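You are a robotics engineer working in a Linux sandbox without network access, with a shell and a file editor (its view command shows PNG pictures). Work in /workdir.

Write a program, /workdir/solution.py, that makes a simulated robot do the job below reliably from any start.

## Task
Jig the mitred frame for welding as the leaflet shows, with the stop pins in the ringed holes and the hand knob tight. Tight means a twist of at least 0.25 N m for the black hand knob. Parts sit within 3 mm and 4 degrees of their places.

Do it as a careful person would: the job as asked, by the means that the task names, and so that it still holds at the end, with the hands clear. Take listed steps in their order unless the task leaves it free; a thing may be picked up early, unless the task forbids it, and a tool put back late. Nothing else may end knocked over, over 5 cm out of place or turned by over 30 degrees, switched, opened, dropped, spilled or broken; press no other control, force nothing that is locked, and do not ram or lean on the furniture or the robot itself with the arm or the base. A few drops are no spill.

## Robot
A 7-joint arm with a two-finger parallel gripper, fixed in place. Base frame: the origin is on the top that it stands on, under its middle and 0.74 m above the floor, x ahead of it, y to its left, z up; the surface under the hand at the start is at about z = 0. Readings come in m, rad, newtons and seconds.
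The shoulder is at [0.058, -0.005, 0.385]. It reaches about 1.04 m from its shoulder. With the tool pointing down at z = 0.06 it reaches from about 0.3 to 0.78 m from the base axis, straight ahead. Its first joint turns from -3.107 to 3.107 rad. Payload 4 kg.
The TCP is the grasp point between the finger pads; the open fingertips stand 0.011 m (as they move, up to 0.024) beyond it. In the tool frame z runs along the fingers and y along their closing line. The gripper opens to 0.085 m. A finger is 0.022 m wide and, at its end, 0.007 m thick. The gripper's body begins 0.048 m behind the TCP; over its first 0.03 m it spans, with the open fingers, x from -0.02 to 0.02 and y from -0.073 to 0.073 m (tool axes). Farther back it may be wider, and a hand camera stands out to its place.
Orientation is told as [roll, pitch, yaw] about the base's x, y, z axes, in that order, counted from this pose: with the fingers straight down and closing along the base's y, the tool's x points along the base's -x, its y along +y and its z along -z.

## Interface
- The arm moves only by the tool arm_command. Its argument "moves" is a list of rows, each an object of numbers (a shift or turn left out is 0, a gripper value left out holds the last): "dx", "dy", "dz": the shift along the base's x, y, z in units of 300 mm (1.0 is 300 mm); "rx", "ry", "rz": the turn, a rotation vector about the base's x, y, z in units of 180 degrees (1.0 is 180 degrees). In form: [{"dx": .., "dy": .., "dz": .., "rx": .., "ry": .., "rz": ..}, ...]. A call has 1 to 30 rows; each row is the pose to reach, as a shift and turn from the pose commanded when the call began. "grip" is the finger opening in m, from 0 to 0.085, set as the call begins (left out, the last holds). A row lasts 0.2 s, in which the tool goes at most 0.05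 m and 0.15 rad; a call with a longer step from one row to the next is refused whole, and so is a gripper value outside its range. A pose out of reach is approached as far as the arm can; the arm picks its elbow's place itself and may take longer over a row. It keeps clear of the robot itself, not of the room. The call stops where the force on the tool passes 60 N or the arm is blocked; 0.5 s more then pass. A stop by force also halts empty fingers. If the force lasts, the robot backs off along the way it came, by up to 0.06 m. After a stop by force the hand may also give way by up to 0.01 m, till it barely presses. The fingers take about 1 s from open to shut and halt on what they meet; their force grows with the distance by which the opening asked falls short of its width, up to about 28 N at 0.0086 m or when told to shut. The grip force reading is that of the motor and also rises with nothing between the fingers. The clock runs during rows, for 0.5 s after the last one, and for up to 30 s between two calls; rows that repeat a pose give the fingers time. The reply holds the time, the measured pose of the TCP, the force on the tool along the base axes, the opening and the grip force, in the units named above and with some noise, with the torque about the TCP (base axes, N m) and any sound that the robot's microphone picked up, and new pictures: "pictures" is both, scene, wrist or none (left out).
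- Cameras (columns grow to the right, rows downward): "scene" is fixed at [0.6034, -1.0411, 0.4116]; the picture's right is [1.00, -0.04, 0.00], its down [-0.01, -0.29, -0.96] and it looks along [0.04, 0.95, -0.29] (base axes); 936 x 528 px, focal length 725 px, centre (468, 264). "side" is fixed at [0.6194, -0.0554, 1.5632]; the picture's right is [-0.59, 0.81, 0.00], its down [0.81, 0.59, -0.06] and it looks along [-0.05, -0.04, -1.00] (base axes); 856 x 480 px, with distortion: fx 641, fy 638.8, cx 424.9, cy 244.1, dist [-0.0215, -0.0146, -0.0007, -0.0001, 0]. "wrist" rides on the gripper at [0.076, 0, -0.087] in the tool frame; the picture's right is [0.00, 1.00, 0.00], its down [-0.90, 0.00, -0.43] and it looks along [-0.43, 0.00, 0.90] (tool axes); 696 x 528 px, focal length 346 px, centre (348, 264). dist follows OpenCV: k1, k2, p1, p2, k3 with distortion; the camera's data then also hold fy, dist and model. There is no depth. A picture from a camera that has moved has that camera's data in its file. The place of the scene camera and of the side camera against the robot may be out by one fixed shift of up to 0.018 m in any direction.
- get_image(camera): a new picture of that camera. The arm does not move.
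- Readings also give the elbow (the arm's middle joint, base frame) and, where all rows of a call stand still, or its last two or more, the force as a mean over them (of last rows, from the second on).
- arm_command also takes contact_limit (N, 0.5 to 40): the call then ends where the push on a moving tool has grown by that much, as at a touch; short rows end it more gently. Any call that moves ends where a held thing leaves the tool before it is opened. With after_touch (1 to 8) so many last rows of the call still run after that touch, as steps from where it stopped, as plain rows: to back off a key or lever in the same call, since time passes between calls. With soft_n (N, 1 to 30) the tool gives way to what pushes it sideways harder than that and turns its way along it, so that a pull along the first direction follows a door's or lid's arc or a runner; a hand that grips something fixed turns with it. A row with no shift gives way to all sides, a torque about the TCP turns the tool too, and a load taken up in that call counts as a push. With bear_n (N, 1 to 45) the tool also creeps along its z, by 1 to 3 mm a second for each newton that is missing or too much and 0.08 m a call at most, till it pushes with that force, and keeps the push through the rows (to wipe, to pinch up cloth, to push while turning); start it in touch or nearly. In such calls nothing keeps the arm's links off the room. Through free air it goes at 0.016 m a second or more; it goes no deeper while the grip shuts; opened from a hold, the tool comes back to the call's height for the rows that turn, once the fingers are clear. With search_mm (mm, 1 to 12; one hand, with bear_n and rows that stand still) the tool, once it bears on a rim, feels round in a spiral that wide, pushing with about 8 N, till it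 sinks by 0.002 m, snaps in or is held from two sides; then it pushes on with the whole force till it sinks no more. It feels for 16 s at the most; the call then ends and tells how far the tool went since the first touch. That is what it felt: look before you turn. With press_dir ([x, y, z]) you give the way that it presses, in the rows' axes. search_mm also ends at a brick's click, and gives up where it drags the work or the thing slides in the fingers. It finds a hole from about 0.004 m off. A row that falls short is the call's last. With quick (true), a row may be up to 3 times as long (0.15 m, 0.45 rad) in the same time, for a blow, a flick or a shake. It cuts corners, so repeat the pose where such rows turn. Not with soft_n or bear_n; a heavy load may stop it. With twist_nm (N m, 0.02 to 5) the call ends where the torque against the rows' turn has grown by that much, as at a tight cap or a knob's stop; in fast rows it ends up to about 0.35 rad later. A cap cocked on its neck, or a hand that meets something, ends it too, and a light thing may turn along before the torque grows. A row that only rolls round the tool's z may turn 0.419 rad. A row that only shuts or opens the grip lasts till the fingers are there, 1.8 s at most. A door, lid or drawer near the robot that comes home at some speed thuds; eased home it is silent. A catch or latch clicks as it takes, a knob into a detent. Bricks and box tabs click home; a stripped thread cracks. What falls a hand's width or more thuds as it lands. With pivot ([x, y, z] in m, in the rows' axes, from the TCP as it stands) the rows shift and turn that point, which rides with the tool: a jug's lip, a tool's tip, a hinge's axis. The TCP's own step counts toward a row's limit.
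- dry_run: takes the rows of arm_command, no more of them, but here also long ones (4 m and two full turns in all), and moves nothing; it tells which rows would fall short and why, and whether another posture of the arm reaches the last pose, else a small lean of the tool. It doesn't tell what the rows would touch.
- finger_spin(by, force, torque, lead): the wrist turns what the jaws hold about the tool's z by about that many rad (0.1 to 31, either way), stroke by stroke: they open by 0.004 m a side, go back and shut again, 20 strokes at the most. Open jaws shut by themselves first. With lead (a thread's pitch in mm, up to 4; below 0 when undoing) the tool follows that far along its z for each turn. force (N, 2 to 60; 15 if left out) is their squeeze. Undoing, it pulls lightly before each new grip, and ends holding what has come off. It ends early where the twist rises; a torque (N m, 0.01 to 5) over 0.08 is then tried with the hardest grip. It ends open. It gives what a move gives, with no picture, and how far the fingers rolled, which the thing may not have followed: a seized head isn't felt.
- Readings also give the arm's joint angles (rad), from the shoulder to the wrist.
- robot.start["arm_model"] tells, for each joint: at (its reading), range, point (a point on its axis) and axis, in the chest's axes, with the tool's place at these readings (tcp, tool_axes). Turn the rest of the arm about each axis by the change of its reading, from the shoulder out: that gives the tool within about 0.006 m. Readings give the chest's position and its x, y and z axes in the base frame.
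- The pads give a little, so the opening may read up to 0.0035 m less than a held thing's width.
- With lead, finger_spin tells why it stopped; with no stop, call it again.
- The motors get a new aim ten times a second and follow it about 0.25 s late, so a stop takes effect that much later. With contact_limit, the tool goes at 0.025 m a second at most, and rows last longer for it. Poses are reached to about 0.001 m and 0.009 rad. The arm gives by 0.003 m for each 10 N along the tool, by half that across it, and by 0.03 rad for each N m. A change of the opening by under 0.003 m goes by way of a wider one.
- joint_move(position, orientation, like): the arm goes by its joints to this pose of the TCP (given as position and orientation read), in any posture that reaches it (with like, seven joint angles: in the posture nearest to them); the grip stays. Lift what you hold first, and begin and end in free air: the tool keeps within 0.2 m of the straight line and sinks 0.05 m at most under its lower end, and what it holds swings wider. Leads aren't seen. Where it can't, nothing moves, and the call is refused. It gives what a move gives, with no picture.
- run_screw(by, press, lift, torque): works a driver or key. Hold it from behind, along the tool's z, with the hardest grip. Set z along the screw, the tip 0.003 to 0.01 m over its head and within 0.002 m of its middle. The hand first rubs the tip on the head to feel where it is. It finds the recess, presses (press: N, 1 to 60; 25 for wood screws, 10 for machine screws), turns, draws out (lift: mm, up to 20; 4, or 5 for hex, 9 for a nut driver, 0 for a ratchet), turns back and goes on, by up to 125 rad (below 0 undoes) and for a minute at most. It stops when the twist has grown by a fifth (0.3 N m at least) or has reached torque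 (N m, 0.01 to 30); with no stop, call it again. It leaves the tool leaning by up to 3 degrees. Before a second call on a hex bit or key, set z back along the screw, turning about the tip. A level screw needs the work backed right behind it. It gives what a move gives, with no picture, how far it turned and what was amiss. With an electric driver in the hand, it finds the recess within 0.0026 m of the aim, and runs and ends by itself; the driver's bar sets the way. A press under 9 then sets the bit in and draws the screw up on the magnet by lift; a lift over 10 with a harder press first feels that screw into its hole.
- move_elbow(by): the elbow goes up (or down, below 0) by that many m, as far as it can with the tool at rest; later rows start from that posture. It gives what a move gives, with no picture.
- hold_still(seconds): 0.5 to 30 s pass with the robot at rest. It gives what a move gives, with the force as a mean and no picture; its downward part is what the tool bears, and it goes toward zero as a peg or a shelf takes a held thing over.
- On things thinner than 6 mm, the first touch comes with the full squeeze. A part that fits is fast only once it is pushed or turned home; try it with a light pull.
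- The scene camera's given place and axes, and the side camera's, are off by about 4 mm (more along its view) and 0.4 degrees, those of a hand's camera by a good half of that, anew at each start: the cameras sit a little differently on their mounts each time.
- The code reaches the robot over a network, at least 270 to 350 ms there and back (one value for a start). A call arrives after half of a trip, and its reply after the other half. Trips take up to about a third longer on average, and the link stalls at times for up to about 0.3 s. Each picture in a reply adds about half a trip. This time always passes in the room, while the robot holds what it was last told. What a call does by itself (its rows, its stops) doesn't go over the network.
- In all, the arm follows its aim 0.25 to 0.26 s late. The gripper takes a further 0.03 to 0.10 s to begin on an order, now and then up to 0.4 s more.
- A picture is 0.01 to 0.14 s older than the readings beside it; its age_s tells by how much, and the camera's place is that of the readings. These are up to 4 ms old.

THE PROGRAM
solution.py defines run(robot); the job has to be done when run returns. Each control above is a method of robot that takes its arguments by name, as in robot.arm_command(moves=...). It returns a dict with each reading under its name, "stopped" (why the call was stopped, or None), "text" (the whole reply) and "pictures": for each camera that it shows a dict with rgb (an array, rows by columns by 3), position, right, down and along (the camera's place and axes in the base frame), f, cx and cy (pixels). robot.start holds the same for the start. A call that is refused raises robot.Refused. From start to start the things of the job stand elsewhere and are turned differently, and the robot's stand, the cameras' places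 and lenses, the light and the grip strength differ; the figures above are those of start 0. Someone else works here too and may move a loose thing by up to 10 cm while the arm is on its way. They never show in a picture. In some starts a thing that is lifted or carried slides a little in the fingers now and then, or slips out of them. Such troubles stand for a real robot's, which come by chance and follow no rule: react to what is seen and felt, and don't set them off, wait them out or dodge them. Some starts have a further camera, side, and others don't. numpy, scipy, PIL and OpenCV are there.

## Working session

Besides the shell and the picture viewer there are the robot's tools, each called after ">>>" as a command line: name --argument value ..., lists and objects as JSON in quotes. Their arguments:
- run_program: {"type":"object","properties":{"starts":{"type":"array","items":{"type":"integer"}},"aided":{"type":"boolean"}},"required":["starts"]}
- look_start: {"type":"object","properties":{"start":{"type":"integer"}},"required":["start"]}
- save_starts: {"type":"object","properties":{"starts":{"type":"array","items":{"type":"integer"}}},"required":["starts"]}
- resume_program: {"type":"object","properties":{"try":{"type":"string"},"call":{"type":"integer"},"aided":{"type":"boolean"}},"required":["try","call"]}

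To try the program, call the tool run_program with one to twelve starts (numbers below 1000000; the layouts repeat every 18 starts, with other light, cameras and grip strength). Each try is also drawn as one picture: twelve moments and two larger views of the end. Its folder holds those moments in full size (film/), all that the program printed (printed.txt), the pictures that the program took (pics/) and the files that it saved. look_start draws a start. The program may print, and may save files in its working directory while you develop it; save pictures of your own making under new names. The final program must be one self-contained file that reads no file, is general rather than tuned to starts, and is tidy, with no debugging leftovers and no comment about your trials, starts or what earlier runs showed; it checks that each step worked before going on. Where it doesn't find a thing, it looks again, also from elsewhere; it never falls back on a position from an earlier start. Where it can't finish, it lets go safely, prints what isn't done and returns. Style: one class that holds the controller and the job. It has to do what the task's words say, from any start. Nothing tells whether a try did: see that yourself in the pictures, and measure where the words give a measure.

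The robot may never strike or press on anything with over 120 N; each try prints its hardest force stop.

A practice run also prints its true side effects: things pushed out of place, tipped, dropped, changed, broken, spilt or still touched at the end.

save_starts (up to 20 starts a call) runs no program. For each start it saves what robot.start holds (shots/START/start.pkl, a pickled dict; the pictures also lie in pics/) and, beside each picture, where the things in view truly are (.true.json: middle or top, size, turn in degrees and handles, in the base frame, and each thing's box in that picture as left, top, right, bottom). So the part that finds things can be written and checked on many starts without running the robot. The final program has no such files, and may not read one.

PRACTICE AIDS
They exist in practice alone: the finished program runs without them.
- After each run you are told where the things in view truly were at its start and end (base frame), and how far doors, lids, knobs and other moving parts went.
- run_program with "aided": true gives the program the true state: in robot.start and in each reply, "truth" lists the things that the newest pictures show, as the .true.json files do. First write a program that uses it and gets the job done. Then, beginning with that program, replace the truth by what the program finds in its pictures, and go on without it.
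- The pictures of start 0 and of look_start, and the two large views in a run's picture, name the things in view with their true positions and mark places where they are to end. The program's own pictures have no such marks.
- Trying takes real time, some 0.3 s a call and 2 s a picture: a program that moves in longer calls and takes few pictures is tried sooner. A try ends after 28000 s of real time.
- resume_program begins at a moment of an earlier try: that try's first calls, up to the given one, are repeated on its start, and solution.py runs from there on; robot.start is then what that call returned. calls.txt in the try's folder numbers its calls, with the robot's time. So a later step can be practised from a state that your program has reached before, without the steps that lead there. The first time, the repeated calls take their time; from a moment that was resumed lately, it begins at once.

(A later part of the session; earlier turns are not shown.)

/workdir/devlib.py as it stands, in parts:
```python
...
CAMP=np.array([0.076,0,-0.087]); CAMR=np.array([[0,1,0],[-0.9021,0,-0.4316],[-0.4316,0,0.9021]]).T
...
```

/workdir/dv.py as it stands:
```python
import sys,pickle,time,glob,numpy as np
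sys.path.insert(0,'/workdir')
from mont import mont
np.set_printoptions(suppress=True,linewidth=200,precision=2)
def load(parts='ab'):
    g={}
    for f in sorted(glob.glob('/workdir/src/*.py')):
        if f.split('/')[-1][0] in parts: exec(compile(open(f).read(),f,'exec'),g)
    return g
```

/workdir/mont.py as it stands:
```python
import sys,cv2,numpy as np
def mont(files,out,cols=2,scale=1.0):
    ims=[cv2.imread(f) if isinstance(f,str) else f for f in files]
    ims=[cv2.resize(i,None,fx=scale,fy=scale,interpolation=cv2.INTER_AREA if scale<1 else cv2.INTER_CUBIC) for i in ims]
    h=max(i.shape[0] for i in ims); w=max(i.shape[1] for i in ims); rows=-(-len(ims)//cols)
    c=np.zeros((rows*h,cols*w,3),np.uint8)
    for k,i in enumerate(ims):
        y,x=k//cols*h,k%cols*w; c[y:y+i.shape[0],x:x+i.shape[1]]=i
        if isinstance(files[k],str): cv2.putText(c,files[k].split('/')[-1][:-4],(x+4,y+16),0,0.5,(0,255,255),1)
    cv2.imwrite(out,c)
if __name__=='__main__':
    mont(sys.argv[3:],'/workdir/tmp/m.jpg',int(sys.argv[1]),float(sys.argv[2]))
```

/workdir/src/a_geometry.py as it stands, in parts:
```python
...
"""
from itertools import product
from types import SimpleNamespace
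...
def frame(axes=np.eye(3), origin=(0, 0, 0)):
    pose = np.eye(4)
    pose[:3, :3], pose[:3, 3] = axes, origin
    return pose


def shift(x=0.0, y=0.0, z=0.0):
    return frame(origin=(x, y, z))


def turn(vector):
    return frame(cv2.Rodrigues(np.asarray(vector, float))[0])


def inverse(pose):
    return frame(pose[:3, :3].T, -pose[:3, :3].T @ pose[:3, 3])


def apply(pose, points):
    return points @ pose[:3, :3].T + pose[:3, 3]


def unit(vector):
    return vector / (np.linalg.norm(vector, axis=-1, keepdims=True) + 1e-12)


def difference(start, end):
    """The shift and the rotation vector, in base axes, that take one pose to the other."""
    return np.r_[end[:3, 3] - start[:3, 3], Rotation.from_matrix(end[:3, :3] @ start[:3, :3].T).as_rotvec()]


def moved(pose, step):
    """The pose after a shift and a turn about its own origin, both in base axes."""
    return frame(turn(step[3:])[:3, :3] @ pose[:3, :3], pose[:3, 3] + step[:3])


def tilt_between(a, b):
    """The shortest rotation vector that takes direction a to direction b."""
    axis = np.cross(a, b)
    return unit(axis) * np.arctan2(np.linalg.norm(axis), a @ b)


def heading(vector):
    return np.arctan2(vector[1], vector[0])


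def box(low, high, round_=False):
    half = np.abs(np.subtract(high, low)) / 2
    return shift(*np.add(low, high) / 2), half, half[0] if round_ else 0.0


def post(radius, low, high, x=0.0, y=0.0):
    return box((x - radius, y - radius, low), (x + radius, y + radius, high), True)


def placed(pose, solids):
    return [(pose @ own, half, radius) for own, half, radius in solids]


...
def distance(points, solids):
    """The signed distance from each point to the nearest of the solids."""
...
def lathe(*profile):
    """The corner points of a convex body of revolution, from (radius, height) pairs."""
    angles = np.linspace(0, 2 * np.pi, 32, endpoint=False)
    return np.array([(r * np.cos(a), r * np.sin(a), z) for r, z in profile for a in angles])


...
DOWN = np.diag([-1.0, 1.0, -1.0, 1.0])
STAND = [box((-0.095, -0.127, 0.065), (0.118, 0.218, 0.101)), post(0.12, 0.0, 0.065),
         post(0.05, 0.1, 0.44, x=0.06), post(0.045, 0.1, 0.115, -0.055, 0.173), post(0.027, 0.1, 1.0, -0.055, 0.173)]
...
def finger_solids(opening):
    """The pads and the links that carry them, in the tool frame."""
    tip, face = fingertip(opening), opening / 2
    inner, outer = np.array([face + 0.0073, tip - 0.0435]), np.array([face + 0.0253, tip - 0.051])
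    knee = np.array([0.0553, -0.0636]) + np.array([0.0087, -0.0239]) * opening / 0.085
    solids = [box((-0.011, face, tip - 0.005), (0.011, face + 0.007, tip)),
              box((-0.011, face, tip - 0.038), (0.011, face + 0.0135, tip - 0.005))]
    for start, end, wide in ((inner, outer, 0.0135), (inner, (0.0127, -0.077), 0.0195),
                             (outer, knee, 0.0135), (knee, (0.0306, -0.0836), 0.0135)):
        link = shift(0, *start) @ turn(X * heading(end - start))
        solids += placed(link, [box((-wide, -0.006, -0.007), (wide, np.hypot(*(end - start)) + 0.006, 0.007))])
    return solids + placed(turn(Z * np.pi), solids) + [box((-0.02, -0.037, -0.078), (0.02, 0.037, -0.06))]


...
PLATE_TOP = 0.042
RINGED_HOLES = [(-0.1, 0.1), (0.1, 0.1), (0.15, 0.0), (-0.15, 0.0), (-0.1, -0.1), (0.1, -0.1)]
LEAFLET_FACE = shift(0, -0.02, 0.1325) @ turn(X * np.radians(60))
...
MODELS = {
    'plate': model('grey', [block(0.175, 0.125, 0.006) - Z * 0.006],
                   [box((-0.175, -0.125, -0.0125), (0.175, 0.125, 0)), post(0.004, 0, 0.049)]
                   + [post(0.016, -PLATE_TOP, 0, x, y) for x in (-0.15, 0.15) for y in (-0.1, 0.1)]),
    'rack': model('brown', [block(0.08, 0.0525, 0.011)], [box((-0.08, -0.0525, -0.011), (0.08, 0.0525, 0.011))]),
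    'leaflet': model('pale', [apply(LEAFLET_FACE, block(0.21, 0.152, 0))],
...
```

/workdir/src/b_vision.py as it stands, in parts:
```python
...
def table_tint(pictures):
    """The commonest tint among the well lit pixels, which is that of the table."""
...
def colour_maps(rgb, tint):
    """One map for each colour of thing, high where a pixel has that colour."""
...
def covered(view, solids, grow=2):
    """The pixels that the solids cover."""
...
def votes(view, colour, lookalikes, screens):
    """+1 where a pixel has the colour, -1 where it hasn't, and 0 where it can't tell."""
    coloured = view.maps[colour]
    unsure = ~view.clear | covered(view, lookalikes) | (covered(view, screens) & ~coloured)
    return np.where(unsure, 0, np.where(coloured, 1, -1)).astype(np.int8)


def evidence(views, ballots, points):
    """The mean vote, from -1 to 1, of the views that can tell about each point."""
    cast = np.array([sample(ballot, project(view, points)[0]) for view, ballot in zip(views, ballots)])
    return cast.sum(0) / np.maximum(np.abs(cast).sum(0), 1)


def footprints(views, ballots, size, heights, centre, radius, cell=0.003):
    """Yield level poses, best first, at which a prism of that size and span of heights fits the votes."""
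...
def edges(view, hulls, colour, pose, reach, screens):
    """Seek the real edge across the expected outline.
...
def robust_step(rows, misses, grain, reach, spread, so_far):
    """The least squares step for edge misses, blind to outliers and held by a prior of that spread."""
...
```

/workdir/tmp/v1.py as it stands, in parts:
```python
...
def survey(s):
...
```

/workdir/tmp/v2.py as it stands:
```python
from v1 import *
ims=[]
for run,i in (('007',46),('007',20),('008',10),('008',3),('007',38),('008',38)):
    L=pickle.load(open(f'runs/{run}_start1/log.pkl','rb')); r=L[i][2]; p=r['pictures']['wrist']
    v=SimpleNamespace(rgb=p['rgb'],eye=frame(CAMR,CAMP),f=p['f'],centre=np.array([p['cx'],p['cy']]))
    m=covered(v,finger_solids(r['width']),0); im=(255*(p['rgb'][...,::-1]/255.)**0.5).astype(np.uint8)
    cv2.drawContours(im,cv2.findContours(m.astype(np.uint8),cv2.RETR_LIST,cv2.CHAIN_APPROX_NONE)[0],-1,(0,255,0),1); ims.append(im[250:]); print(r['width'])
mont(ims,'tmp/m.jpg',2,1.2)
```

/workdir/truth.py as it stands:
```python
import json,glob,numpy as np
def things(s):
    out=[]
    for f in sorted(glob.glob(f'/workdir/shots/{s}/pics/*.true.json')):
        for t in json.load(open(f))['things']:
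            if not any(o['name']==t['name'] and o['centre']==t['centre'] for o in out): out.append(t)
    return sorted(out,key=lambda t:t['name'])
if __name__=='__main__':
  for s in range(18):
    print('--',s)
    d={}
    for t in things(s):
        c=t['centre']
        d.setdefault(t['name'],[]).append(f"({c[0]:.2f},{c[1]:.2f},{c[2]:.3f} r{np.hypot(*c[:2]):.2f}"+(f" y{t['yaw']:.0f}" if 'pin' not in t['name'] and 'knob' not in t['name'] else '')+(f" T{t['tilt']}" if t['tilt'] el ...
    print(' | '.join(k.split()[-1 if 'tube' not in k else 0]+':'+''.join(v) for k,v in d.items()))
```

View /workdir/tmp/m.jpg

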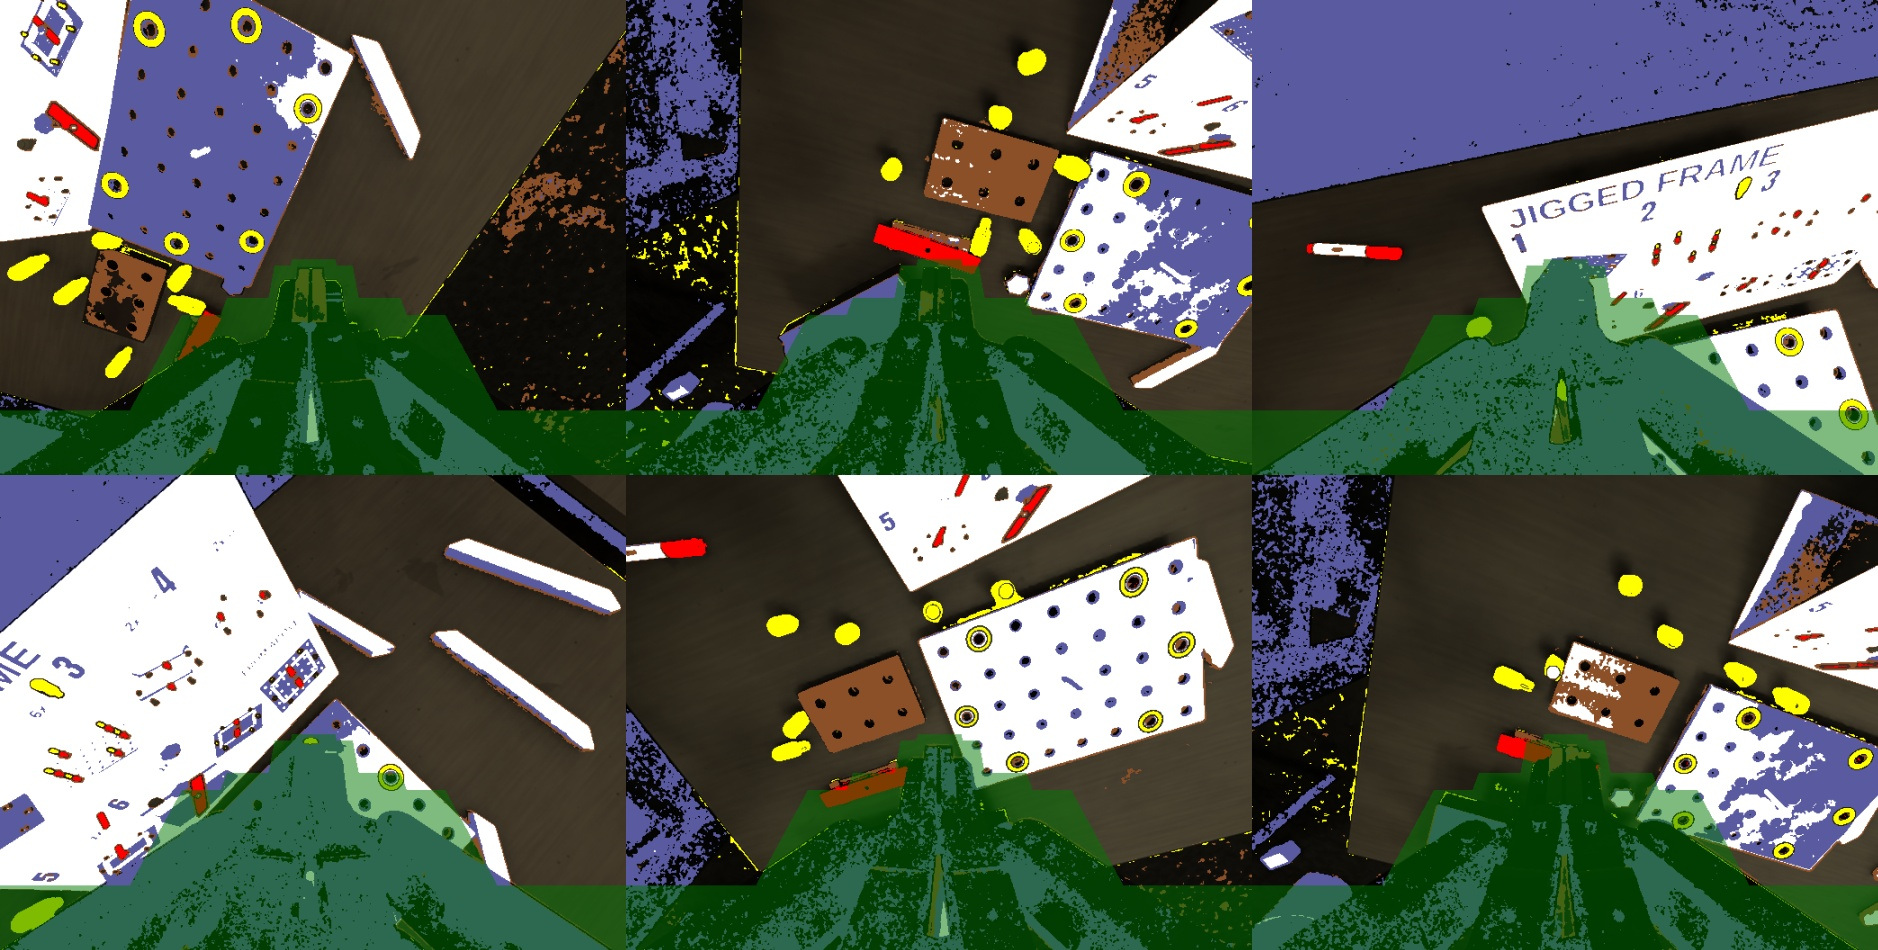

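```bash
cd /workdir; python3 tmp/v2.py
```

```text
0.0408
0.0463
0.0
0.0457
0.0248
0.0599
```

View /workdir/tmp/m.jpg

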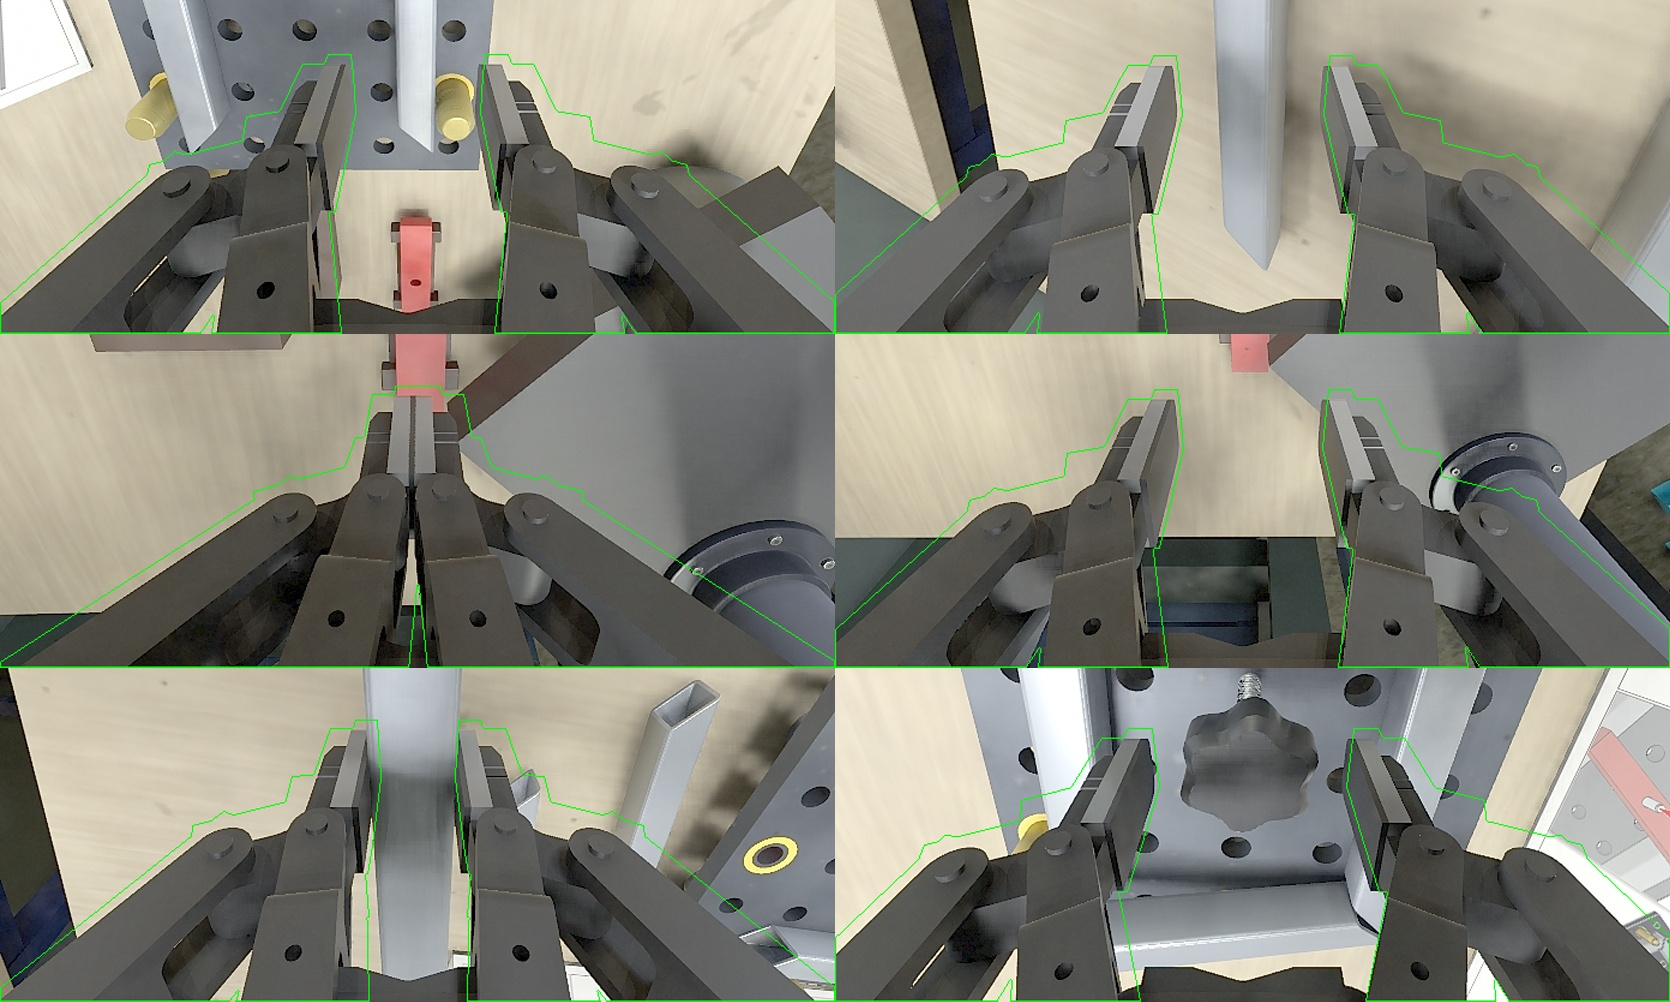

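```bash
cd /workdir; sed -i 's/\[box((-0.02, -0.037, -0.078), (0.02, 0.037, -0.06))\]/[box((-0.02, -0.037, -0.078), (0.02, 0.037, -0.048))]/' src/a_geometry.py
cat >> src/a_geometry.py <<'E'
RINGS = [lathe((0.0165, 0.0)) + (x, y, 0) for x, y in RINGED_HOLES]
CRADLE = [box((-0.058, -0.019, -0.017), (0.058, 0.019, -0.011))] + [
    box((x - 0.009, -0.024, -0.017), (x + 0.009, 0.024, -0.005)) for x in (-0.05, 0.05)]

# The ways in which a thing rests: its footprint, two heights that it fills, and its possible poses there.
EITHER_WAY = [shift(z=0.0125), shift(z=0.0125) @ turn(Z * np.pi)]
RESTS = {
    'rack': [((0.16, 0.105), (0.02,), [shift(z=0.011)])],
    'pin': [((0.025, 0.025), (0.03, 0.05), [shift(z=0.03)]),
            ((0.055, 0.022), (0.009, 0.016), [pose @ turn(Y * np.pi / 2) for pose in EITHER_WAY])],
    'long': [((0.25, 0.025), (0.006, 0.022), EITHER_WAY)],
    'short': [((0.15, 0.025), (0.006, 0.022), EITHER_WAY)],
    'bridge': [((0.168, 0.03), (0.014, 0.021), [shift(z=0.017)]), ((0.168, 0.03), (0.002, 0.009), [shift(z=0.005)])],
    'knob': [((0.04, 0.04), (0.018, 0.026), [shift(z=0.014)])],
}
PARTS = ('pin', 'long', 'short', 'bridge', 'knob')
LEVEL = (0.02, 0.02, 1e-5, 1e-4, 1e-4, 0.2)
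FREE = (0.02, 0.02, 0.004, 0.15, 0.15, 0.2)

E
cat > src/c_class.py <<'E'

class Trouble(Exception):
    """A step didn't go as planned."""


class FrameJigger:
    """Drives the arm, keeps a model of the bench, and does the job."""

    def __init__(self, robot):
        self.robot = robot
        self.reading = robot.start
        self.aim = self.pose
        picture = robot.start['pictures']['wrist']
        camera = frame(np.column_stack([picture[k] for k in ('right', 'down', 'along')]), picture['position'])
        self.nominal_mount = inverse(self.pose) @ camera
        self.mount = self.nominal_mount
        self.tint = None
        self.plate = None
        self.table = 0.0
        self.fixtures = {'stand': STAND}
        self.parts = []
        self.overview = []
        self.held = None

    @property
    def pose(self):
        """The measured pose of the TCP."""
        axes = Rotation.from_euler('xyz', self.reading['orientation']).as_matrix()
        return frame(axes, self.reading['position']) @ DOWN

E
cat > src/d_see.py <<'E'
    # ------------------------------------------------------------ seeing

    def solids(self, without=()):
        """All that is known to stand on the bench, bar the parts named."""
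        return (sum(self.fixtures.values(), [])
                + [solid for part in self.parts if not any(part is other for other in without)
                   for solid in placed(part.pose, MODELS[part.kind].solids)])

    def develop(self, view):
        """Give a view its camera pose, its colour maps and the mask of what the fingers leave clear."""
        view.eye = view.hand @ self.mount
        view.maps = colour_maps(view.rgb, self.tint)
        view.clear = ~covered(view, placed(view.hand, finger_solids(view.opening)), 4)
        view.clear[[0, -1]] = view.clear[:, [0, -1]] = False

    def find_plate(self, views):
        ballots = [votes(view, 'grey', STAND, []) for view in views]
        for pose in islice(footprints(views, ballots, (0.35, 0.25), (PLATE_TOP,), (0.45, 0), 0.75, 0.006), 12):
            pose = fit(views, MODELS['plate'].hulls, 'grey', shift(z=PLATE_TOP) @ pose, LEVEL, 0.025, STAND)[0]
            pose, share, seen = fit(views, RINGS, 'ring', pose, LEVEL, 0.006, STAND)
            if share > 0.55 and seen > 0.9:
                self.plate = pose if pose[:2, 1] @ pose[:2, 3] > 0 else pose @ turn(Z * np.pi)
                return
        raise Trouble('the plate was not found')

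    def calibrate(self, views):
        """Refine the plate's pose and the camera's mounting together, on the rings."""
        spread, total = np.r_[0.01, 0.01, 0.002, 0.05, [0.002] * 3, [0.004] * 3], np.zeros(10)
        screens = STAND + self.fixtures.get('leaflet', [])
        for reach in (0.004, 0.003, 0.002, 0.0015, 0.0015):
            rows, misses, grains = [], [], []
            for view in views:
                points, directions, miss, grain, _ = edges(view, RINGS, 'ring', self.plate, reach, screens)
                axes = view.eye[:3, :3]
                rows.append(np.c_[directions, np.cross(points - self.plate[:3, 3], directions)[:, 2],
                                  -directions @ axes, -np.cross(points - view.eye[:3, 3], directions) @ axes])
                misses.append(miss)
                grains.append(grain)
            step = robust_step(np.vstack(rows), np.hstack(misses), np.hstack(grains), reach, spread, total)
            total += step
            self.plate = moved(self.plate, np.r_[step[:3], 0, 0, step[3]])
            self.mount = self.mount @ shift(*step[4:7]) @ turn(step[7:])
            for view in views:
                view.eye = view.hand @ self.mount
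        self.table = self.plate[2, 3] - PLATE_TOP
        self.fixtures['plate'] = placed(self.plate, MODELS['plate'].solids)

    def find_backdrop(self, views):
        """Find the leaflet behind the plate, and the wall at the far edge of the table."""
        bench = self.plate @ shift(z=-PLATE_TOP)
        ballots = [votes(view, 'pale', STAND + self.fixtures['plate'], []) for view in views]
        ticks = np.linspace(-1, 1, 6)
        inside = np.array([(0.198 * x, 0.14 * y, 0) for x in ticks for y in ticks])
        around = np.array([(0.225 * x, 0.167 * y, 0) for x in ticks for y in ticks if max(abs(x), abs(y)) == 1])
        places = np.array(list(product(np.arange(-0.5, 0.5, 0.015), np.arange(0.15, 0.5, 0.015), [0])))
        guesses = []
        for yaw in np.radians(np.arange(-30, 31, 4)):
            points = apply(turn(Z * yaw) @ LEAFLET_FACE, np.r_[inside, around])
            found = evidence(views, ballots, apply(bench, places[:, None] + points))
            scores = found[:, :len(inside)].mean(1) - found[:, len(inside):].mean(1)
            guesses.append((scores.max(), bench @ shift(*places[scores.argmax()]) @ turn(Z * yaw)))
        score, pose = max(guesses, key=lambda guess: guess[0])
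        if score < 0.6:
            raise Trouble('the leaflet was not found')
        self.leaflet = fit(views, MODELS['leaflet'].hulls, 'pale', pose, LEVEL, 0.015, self.fixtures['plate'])[0]
        self.fixtures['leaflet'] = placed(self.leaflet, MODELS['leaflet'].solids)
        depths = np.arange(0.2, 0.8, 0.005)
        grid = np.array([[(x, y, 0) for x in np.arange(-0.6, 0.6, 0.02)] for y in depths])
        ballots = [votes(view, 'table', [], self.fixtures['leaflet']) for view in views]
        wall = depths[np.argmax((evidence(views, ballots, apply(bench, grid)) > 0.3).sum(1) < 3)]
        self.fixtures['wall'] = placed(bench, [box((-1.5, wall, 0), (1.5, wall + 0.3, 1.2))])

    def ballots(self, views, kind, without=()):
        """The views' votes for a further thing of this kind; the look of what is already known doesn't count."""
        colour = MODELS[kind].colour
        fixed = [solid for name, solids in self.fixtures.items() if name != 'wall' for solid in solids]
        lookalikes = {'brass': placed(self.plate, [post(0.017, -0.001, 0, *hole) for hole in RINGED_HOLES]),
                      'red': []}.get(colour, fixed) + self.fixtures['leaflet']
        screens = list(fixed)
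        for part in self.parts:
            if not any(part is other for other in without):
                alike = MODELS[part.kind].colour == colour
                (lookalikes if alike else screens).extend(placed(part.pose, MODELS[part.kind].solids))
        return [votes(view, colour, lookalikes, screens) for view in views]

    def measure(self, views, kind, pose, screens, reach=0.007):
        """Fit a part freely, then level it if it rests flat on the table or on the plate."""
        shape = MODELS[kind]
        pose = fit(views, shape.hulls, shape.colour, pose, FREE, reach, screens)[0]
        up = pose[2, :3]
        nearest = max([Z, -Z] + ([unit(up * (1, 1, 0))] if kind in ('pin', 'knob') else [Y, -Y]), key=lambda a: a @ up)
        spread = np.array(FREE)
        if nearest @ up > np.cos(0.05 if kind == 'pin' and abs(nearest[2]) else 0.1):
            flat = moved(pose, np.r_[0, 0, 0, tilt_between(pose[:3, :3] @ nearest, Z)])
            lowest = apply(flat, np.vstack(shape.hulls))[:, 2].min() - self.table
            floor = min((0.0, 0.012, PLATE_TOP), key=lambda z: abs(z - lowest))
            if abs(floor - lowest) < 0.0025:
                pose, spread = shift(z=floor - lowest) @ flat, LEVEL
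        return fit(views, shape.hulls, shape.colour, pose, spread, 0.003, screens)

    def seek(self, views, kind, centre=(0.45, 0.0), radius=0.85, floor=0.0):
        """Add to the model the parts of this kind that the views show and that it lacks."""
        lacking = MODELS[kind].count - sum(part.kind == kind for part in self.parts)
        if lacking <= 0:
            return
        ballots, screens, finds = self.ballots(views, kind), self.solids(), []
        for size, heights, rests in RESTS[kind]:
            heights = np.add(heights, self.table + floor)
            for place in islice(footprints(views, ballots, size, heights, centre, radius), lacking + 3):
                finds += [self.measure(views, kind, shift(z=self.table + floor) @ place @ rest, screens) for rest in rests]
        for pose, share, seen in sorted(finds, key=lambda find: -find[1] * min(find[2], 1.5) ** 0.3):
            body = apply(pose, 0.8 * MODELS[kind].skin)
            if (lacking and share > 0.45 and seen > 0.45 and np.mean(distance(body, self.solids()) < 0) < 0.1
                    and evidence(views, self.ballots(views, kind), body).mean() > 0.45):
                self.parts.append(SimpleNamespace(kind=kind, pose=pose, slot=None, share=share, seen=seen))
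                lacking -= 1

    def find_rack(self, views):
        ballots = self.ballots(views, 'rack')
        size, heights, (rest,) = RESTS['rack'][0]
        for place in islice(footprints(views, ballots, size, heights, self.plate[:2, 3], 0.6, 0.005), 3):
            pose, share, _ = fit(views, MODELS['rack'].hulls, 'brown', shift(z=self.table) @ place @ rest, LEVEL, 0.012,
                                 self.solids())
            if share > 0.35:
                self.fixtures['rack'] = placed(pose, MODELS['rack'].solids)
                return

E
sed -i 's/from itertools import product/from itertools import islice, product/' src/a_geometry.py
cat > tmp/v3.py <<'E'
from v1 import *
g=load('abcd'); globals().update(g)
def setup(s):
    L=pickle.load(open(f'runs/010_start{s}/log.pkl','rb'))
    J=FrameJigger(SimpleNamespace(start=L[0][2])); V=survey(s)
    J.mount=J.nominal_mount=frame(CAMR,CAMP); J.tint=table_tint([v.rgb for v in V])
    for v in V: J.develop(v)
    return J,V
if __name__=='__main__':
  for s in map(int,sys.argv[1:]):
    J,V=setup(s); t=time.time(); ts=[]
    J.find_plate(V); ts.append(time.time()-t); J.calibrate(V); ts.append(time.time()-t); J.find_backdrop(V); ts.append(time.time()-t); J.find_rack(V); ts.append(time.time()-t)
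    for k in PARTS: J.seek(V,k); ts.append(time.time()-t)
    P=inverse(J.plate); T=things(s-18)
    print(s,'plate',J.plate[:3,3]*1000,np.degrees(heading(J.plate[:3,0])).round(2),'mount',difference(J.nominal_mount,J.mount)*1000,'wall',(P@J.fixtures['wall'][0][0])[1,3]-.15,np.array(ts).round(1))
    lf=[t for t in T if 'leaf' in t['name']]
    print('  leaflet',(P@J.leaflet)[:2,3]*1000,np.degrees(heading(J.leaflet[:3,0])).round(1),lf and (apply(inverse(J.leaflet),np.array(lf[0]['centre']))*1000,lf[0]['yaw']),'rack','rack' in J.fixtures and ((P@J.fixtures['rack'][0][0])[:2,3]*1000,np.degrees(heading((P@J.fixtures['rack'][0][0])[:3,0])).round(1)))
    o=[]
    for p in J.parts:
        t=min([t for t in T if p.kind in t['name']],key=lambda t:np.linalg.norm(t['centre']-p.pose[:3,3]))
        e=(p.pose[:3,3]-t['centre'])*1000; tilt=np.degrees(np.arccos(min(1,p.pose[2,2])))
        dy=(np.degrees(heading(p.pose[:3,0]))-t['yaw']+180)%360-180
        o.append(f"{p.kind}({e[0]:.1f},{e[1]:.1f},{e[2]:.1f}"+(f" t{tilt:.0f}/{t['tilt']}" if tilt>.5 or t['tilt'] else '')+(f" y{dy:.1f}" if p.kind in('long','short','bridge') else '')+f" q{p.share:.2f}/{p.seen:.1f})")
    print('  ',len(o),' '.join(o))
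    pickle.dump((J.plate,J.mount,J.fixtures,J.parts,J.leaflet),open(f'tmp/world{s}.pkl','wb'))
E
python3 tmp/v3.py 18 19 20
```

```text
Traceback (most recent call last):
  File "/workdir/tmp/v3.py", line 2, in <module>
    g=load('abcd'); globals().update(g)
  File "/workdir/dv.py", line 8, in load
    if f.split('/')[-1][0] in parts: exec(compile(open(f).read(),f,'exec'),g)
                                          ~~~~~~~^^^^^^^^^^^^^^^^^^^^^^^^^
  File "/workdir/src/d_see.py", line 3
    def solids(self, without=()):
IndentationError: unexpected indent
```

```bash
cd /workdir; cat > dv.py <<'E'
import sys,pickle,time,glob,numpy as np
sys.path.insert(0,'/workdir')
from mont import mont
np.set_printoptions(suppress=True,linewidth=200,precision=1)
def source(parts='abcdefghij'): return ''.join(open(f).read() for f in sorted(glob.glob('/workdir/src/*.py')) if f.split('/')[-1][0] in parts)
def load(parts='abcdefghij'):
    import os
    g={}; s=source(parts); f=f'/tmp/_all{os.getpid()}.py'; open(f,'w').write(s); exec(compile(s,f,'exec'),g)
    return g
E
python3 tmp/v3.py 18 19 20
```

```text
18 plate [456.    2.5  41.6] -44.99 mount [ 1.5  2.  -4.2  3.5 -1.7  2.1] wall 0.4600000000000001 [0.2 0.3 0.8 0.9 2.6 4.2 5.4 6.1 6.8]
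  leaflet [  1.8 241.4] -42.9 (array([ -2.1,   0.8, 133.4]), -43.0) rack (array([-297.6,   60.9]), np.float64(-179.9))
   11 pin(0.2,-1.6,-0.4 q0.86/4.8) pin(0.0,-1.3,-0.4 q0.85/3.0) pin(0.5,-1.4,-0.4 q0.81/3.0) pin(0.6,-1.5,-0.4 q0.81/3.1) pin(-0.8,-1.4,0.1 t90/90 q0.80/3.0) pin(-0.3,-1.1,-1.8 t23/23 q0.79/3.4) long(-0.8,-0.5,-0.3 t10/0 y-0.4 q0.99/2.0) long(-0.9,-0.6,-1.3 t8/0 y0.5 q0.89/2.5) short(0.3,-0.1,-0.9 y0.4 q0.90/1.9) short(-768.8,718.6,-0.9 y-34.6 q0.63/0.7) bridge(-1.8,-0.7,-0.3 t22/0 y-178.7 q0.93/2.0)Traceback (most recent call last):
  File "/workdir/tmp/v3.py", line 12, in <module>
    J.find_plate(V); ts.append(time.time()-t); J.calibrate(V); ts.append(time.time()-t); J.find_backdrop(V); ts.append(time.time()-t); J.find_rack(V); ts.append(time.time()-t)
    ~~~~~~~~~~~~^^^
  File "/tmp/_all2283.py", line 451, in find_plate
    raise Trouble('the plate was not found')
Trouble: the plate was not found
```

```bash
cd /workdir; cat > tmp/v4.py <<'E'
from v3 import *
for s in range(18,27):
    J,V=setup(s); ballots=[votes(view,'grey',STAND,[]) for view in V]; o=[]
    for pose in islice(footprints(V, ballots, (0.35, 0.25), (PLATE_TOP,), (0.45, 0), 0.75, 0.006), 3):
        p1,a,b = fit(V, MODELS['plate'].hulls, 'grey', shift(z=PLATE_TOP) @ pose, LEVEL, 0.025, STAND)
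        p2,c,d = fit(V, RINGS, 'ring', p1, LEVEL, 0.006, STAND)
        o.append(f"{pose[:2,3]*1000} {np.degrees(heading(pose[:3,0])):.0f} -> {p1[:2,3]*1000} {a:.2f} {b:.1f} {c:.2f} {d:.1f}")
    print(s,J.tint*100,' | '.join(o))
E
python3 tmp/v4.py
```

```text
18 [ 15.3 -31. ] [456.   6.] 134 -> [454.6   4.3] 0.44 4.1 0.57 4.3 | [672. 654.] 46 -> [675.1 650.3] 0.34 1.4 0.00 1.3 | [852. 474.] 46 -> [858.5 468.8] 0.23 1.4 0.00 1.2
19 [ 15.4 -31.7] [600. 654.] 136 -> [604.5 647.6] 0.34 1.9 0.00 2.0 | [852. 258.] 26 -> [849.6 265.8] 0.09 1.7 0.02 1.9 | [960. 150.] 59 -> [960.8 163.8] 0.05 1.2 0.03 1.2
20 [  6.9 -18.5] [672. 618.] 177 -> [679.5 611.1] 0.04 1.6 0.00 1.7 | [852. 294.] 8 -> [853.3 285.2] 0.03 1.7 0.03 1.9 | [456.   6.] 134 -> [456.7   4.3] 0.63 4.1 0.70 4.3
21 [ 12. -28.] [852. 330.] 10 -> [859.5 325.8] 0.03 1.5 0.02 1.7 | [384.  78.] 136 -> [386.2  75.2] 0.82 3.7 0.94 3.7 | [672. 654.] 46 -> [677.  650.8] 0.15 1.4 0.00 1.3
22 [ 12.8 -30.9] [744. 258.] 85 -> [732.1 259.9] 0.09 2.5 0.01 2.3 | [ 924. -246.] 77 -> [ 911.6 -233.6] 0.06 1.6 0.00 1.8 | [888. 114.] 3 -> [889.2 115.6] 0.04 1.7 0.01 1.8
23 [ 15.4 -31. ] [636. 654.] 54 -> [630.3 653. ] 0.11 1.5 0.00 1.6 | [852. 474.] 49 -> [849.2 476.2] 0.13 1.4 0.00 1.1 | [996. 258.] 62 -> [989.8 251.9] 0.06 1.1 0.00 1.2
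24 [ 10.6 -27.2] [744. 582.] 46 -> [742.6 583.4] 0.33 1.2 0.00 1.3 | [816. 438.] 26 -> [823.8 434.8] 0.04 1.4 0.03 1.3 | [600. 654.] 136 -> [599.1 655.7] 0.33 1.8 0.00 2.0
25 [ 10.9 -30.9] [ 888. -210.] 0 -> [ 892.7 -208.5] 0.13 1.5 0.00 1.8 | [888. 222.] 0 -> [886.7 216.1] 0.15 1.6 0.00 1.8 | [ 888. -354.] 0 -> [ 892.9 -355.6] 0.12 1.2 0.00 1.4
26 [ 13.9 -33.1] [924. 366.] 149 -> [912.9 361.1] 0.04 1.1 0.02 1.2 | [ 924. -210.] 57 -> [ 922.6 -209.1] 0.04 1.3 0.00 1.8 | [888. 186.] 31 -> [889.8 187.9] 0.03 1.7 0.00 1.8
```

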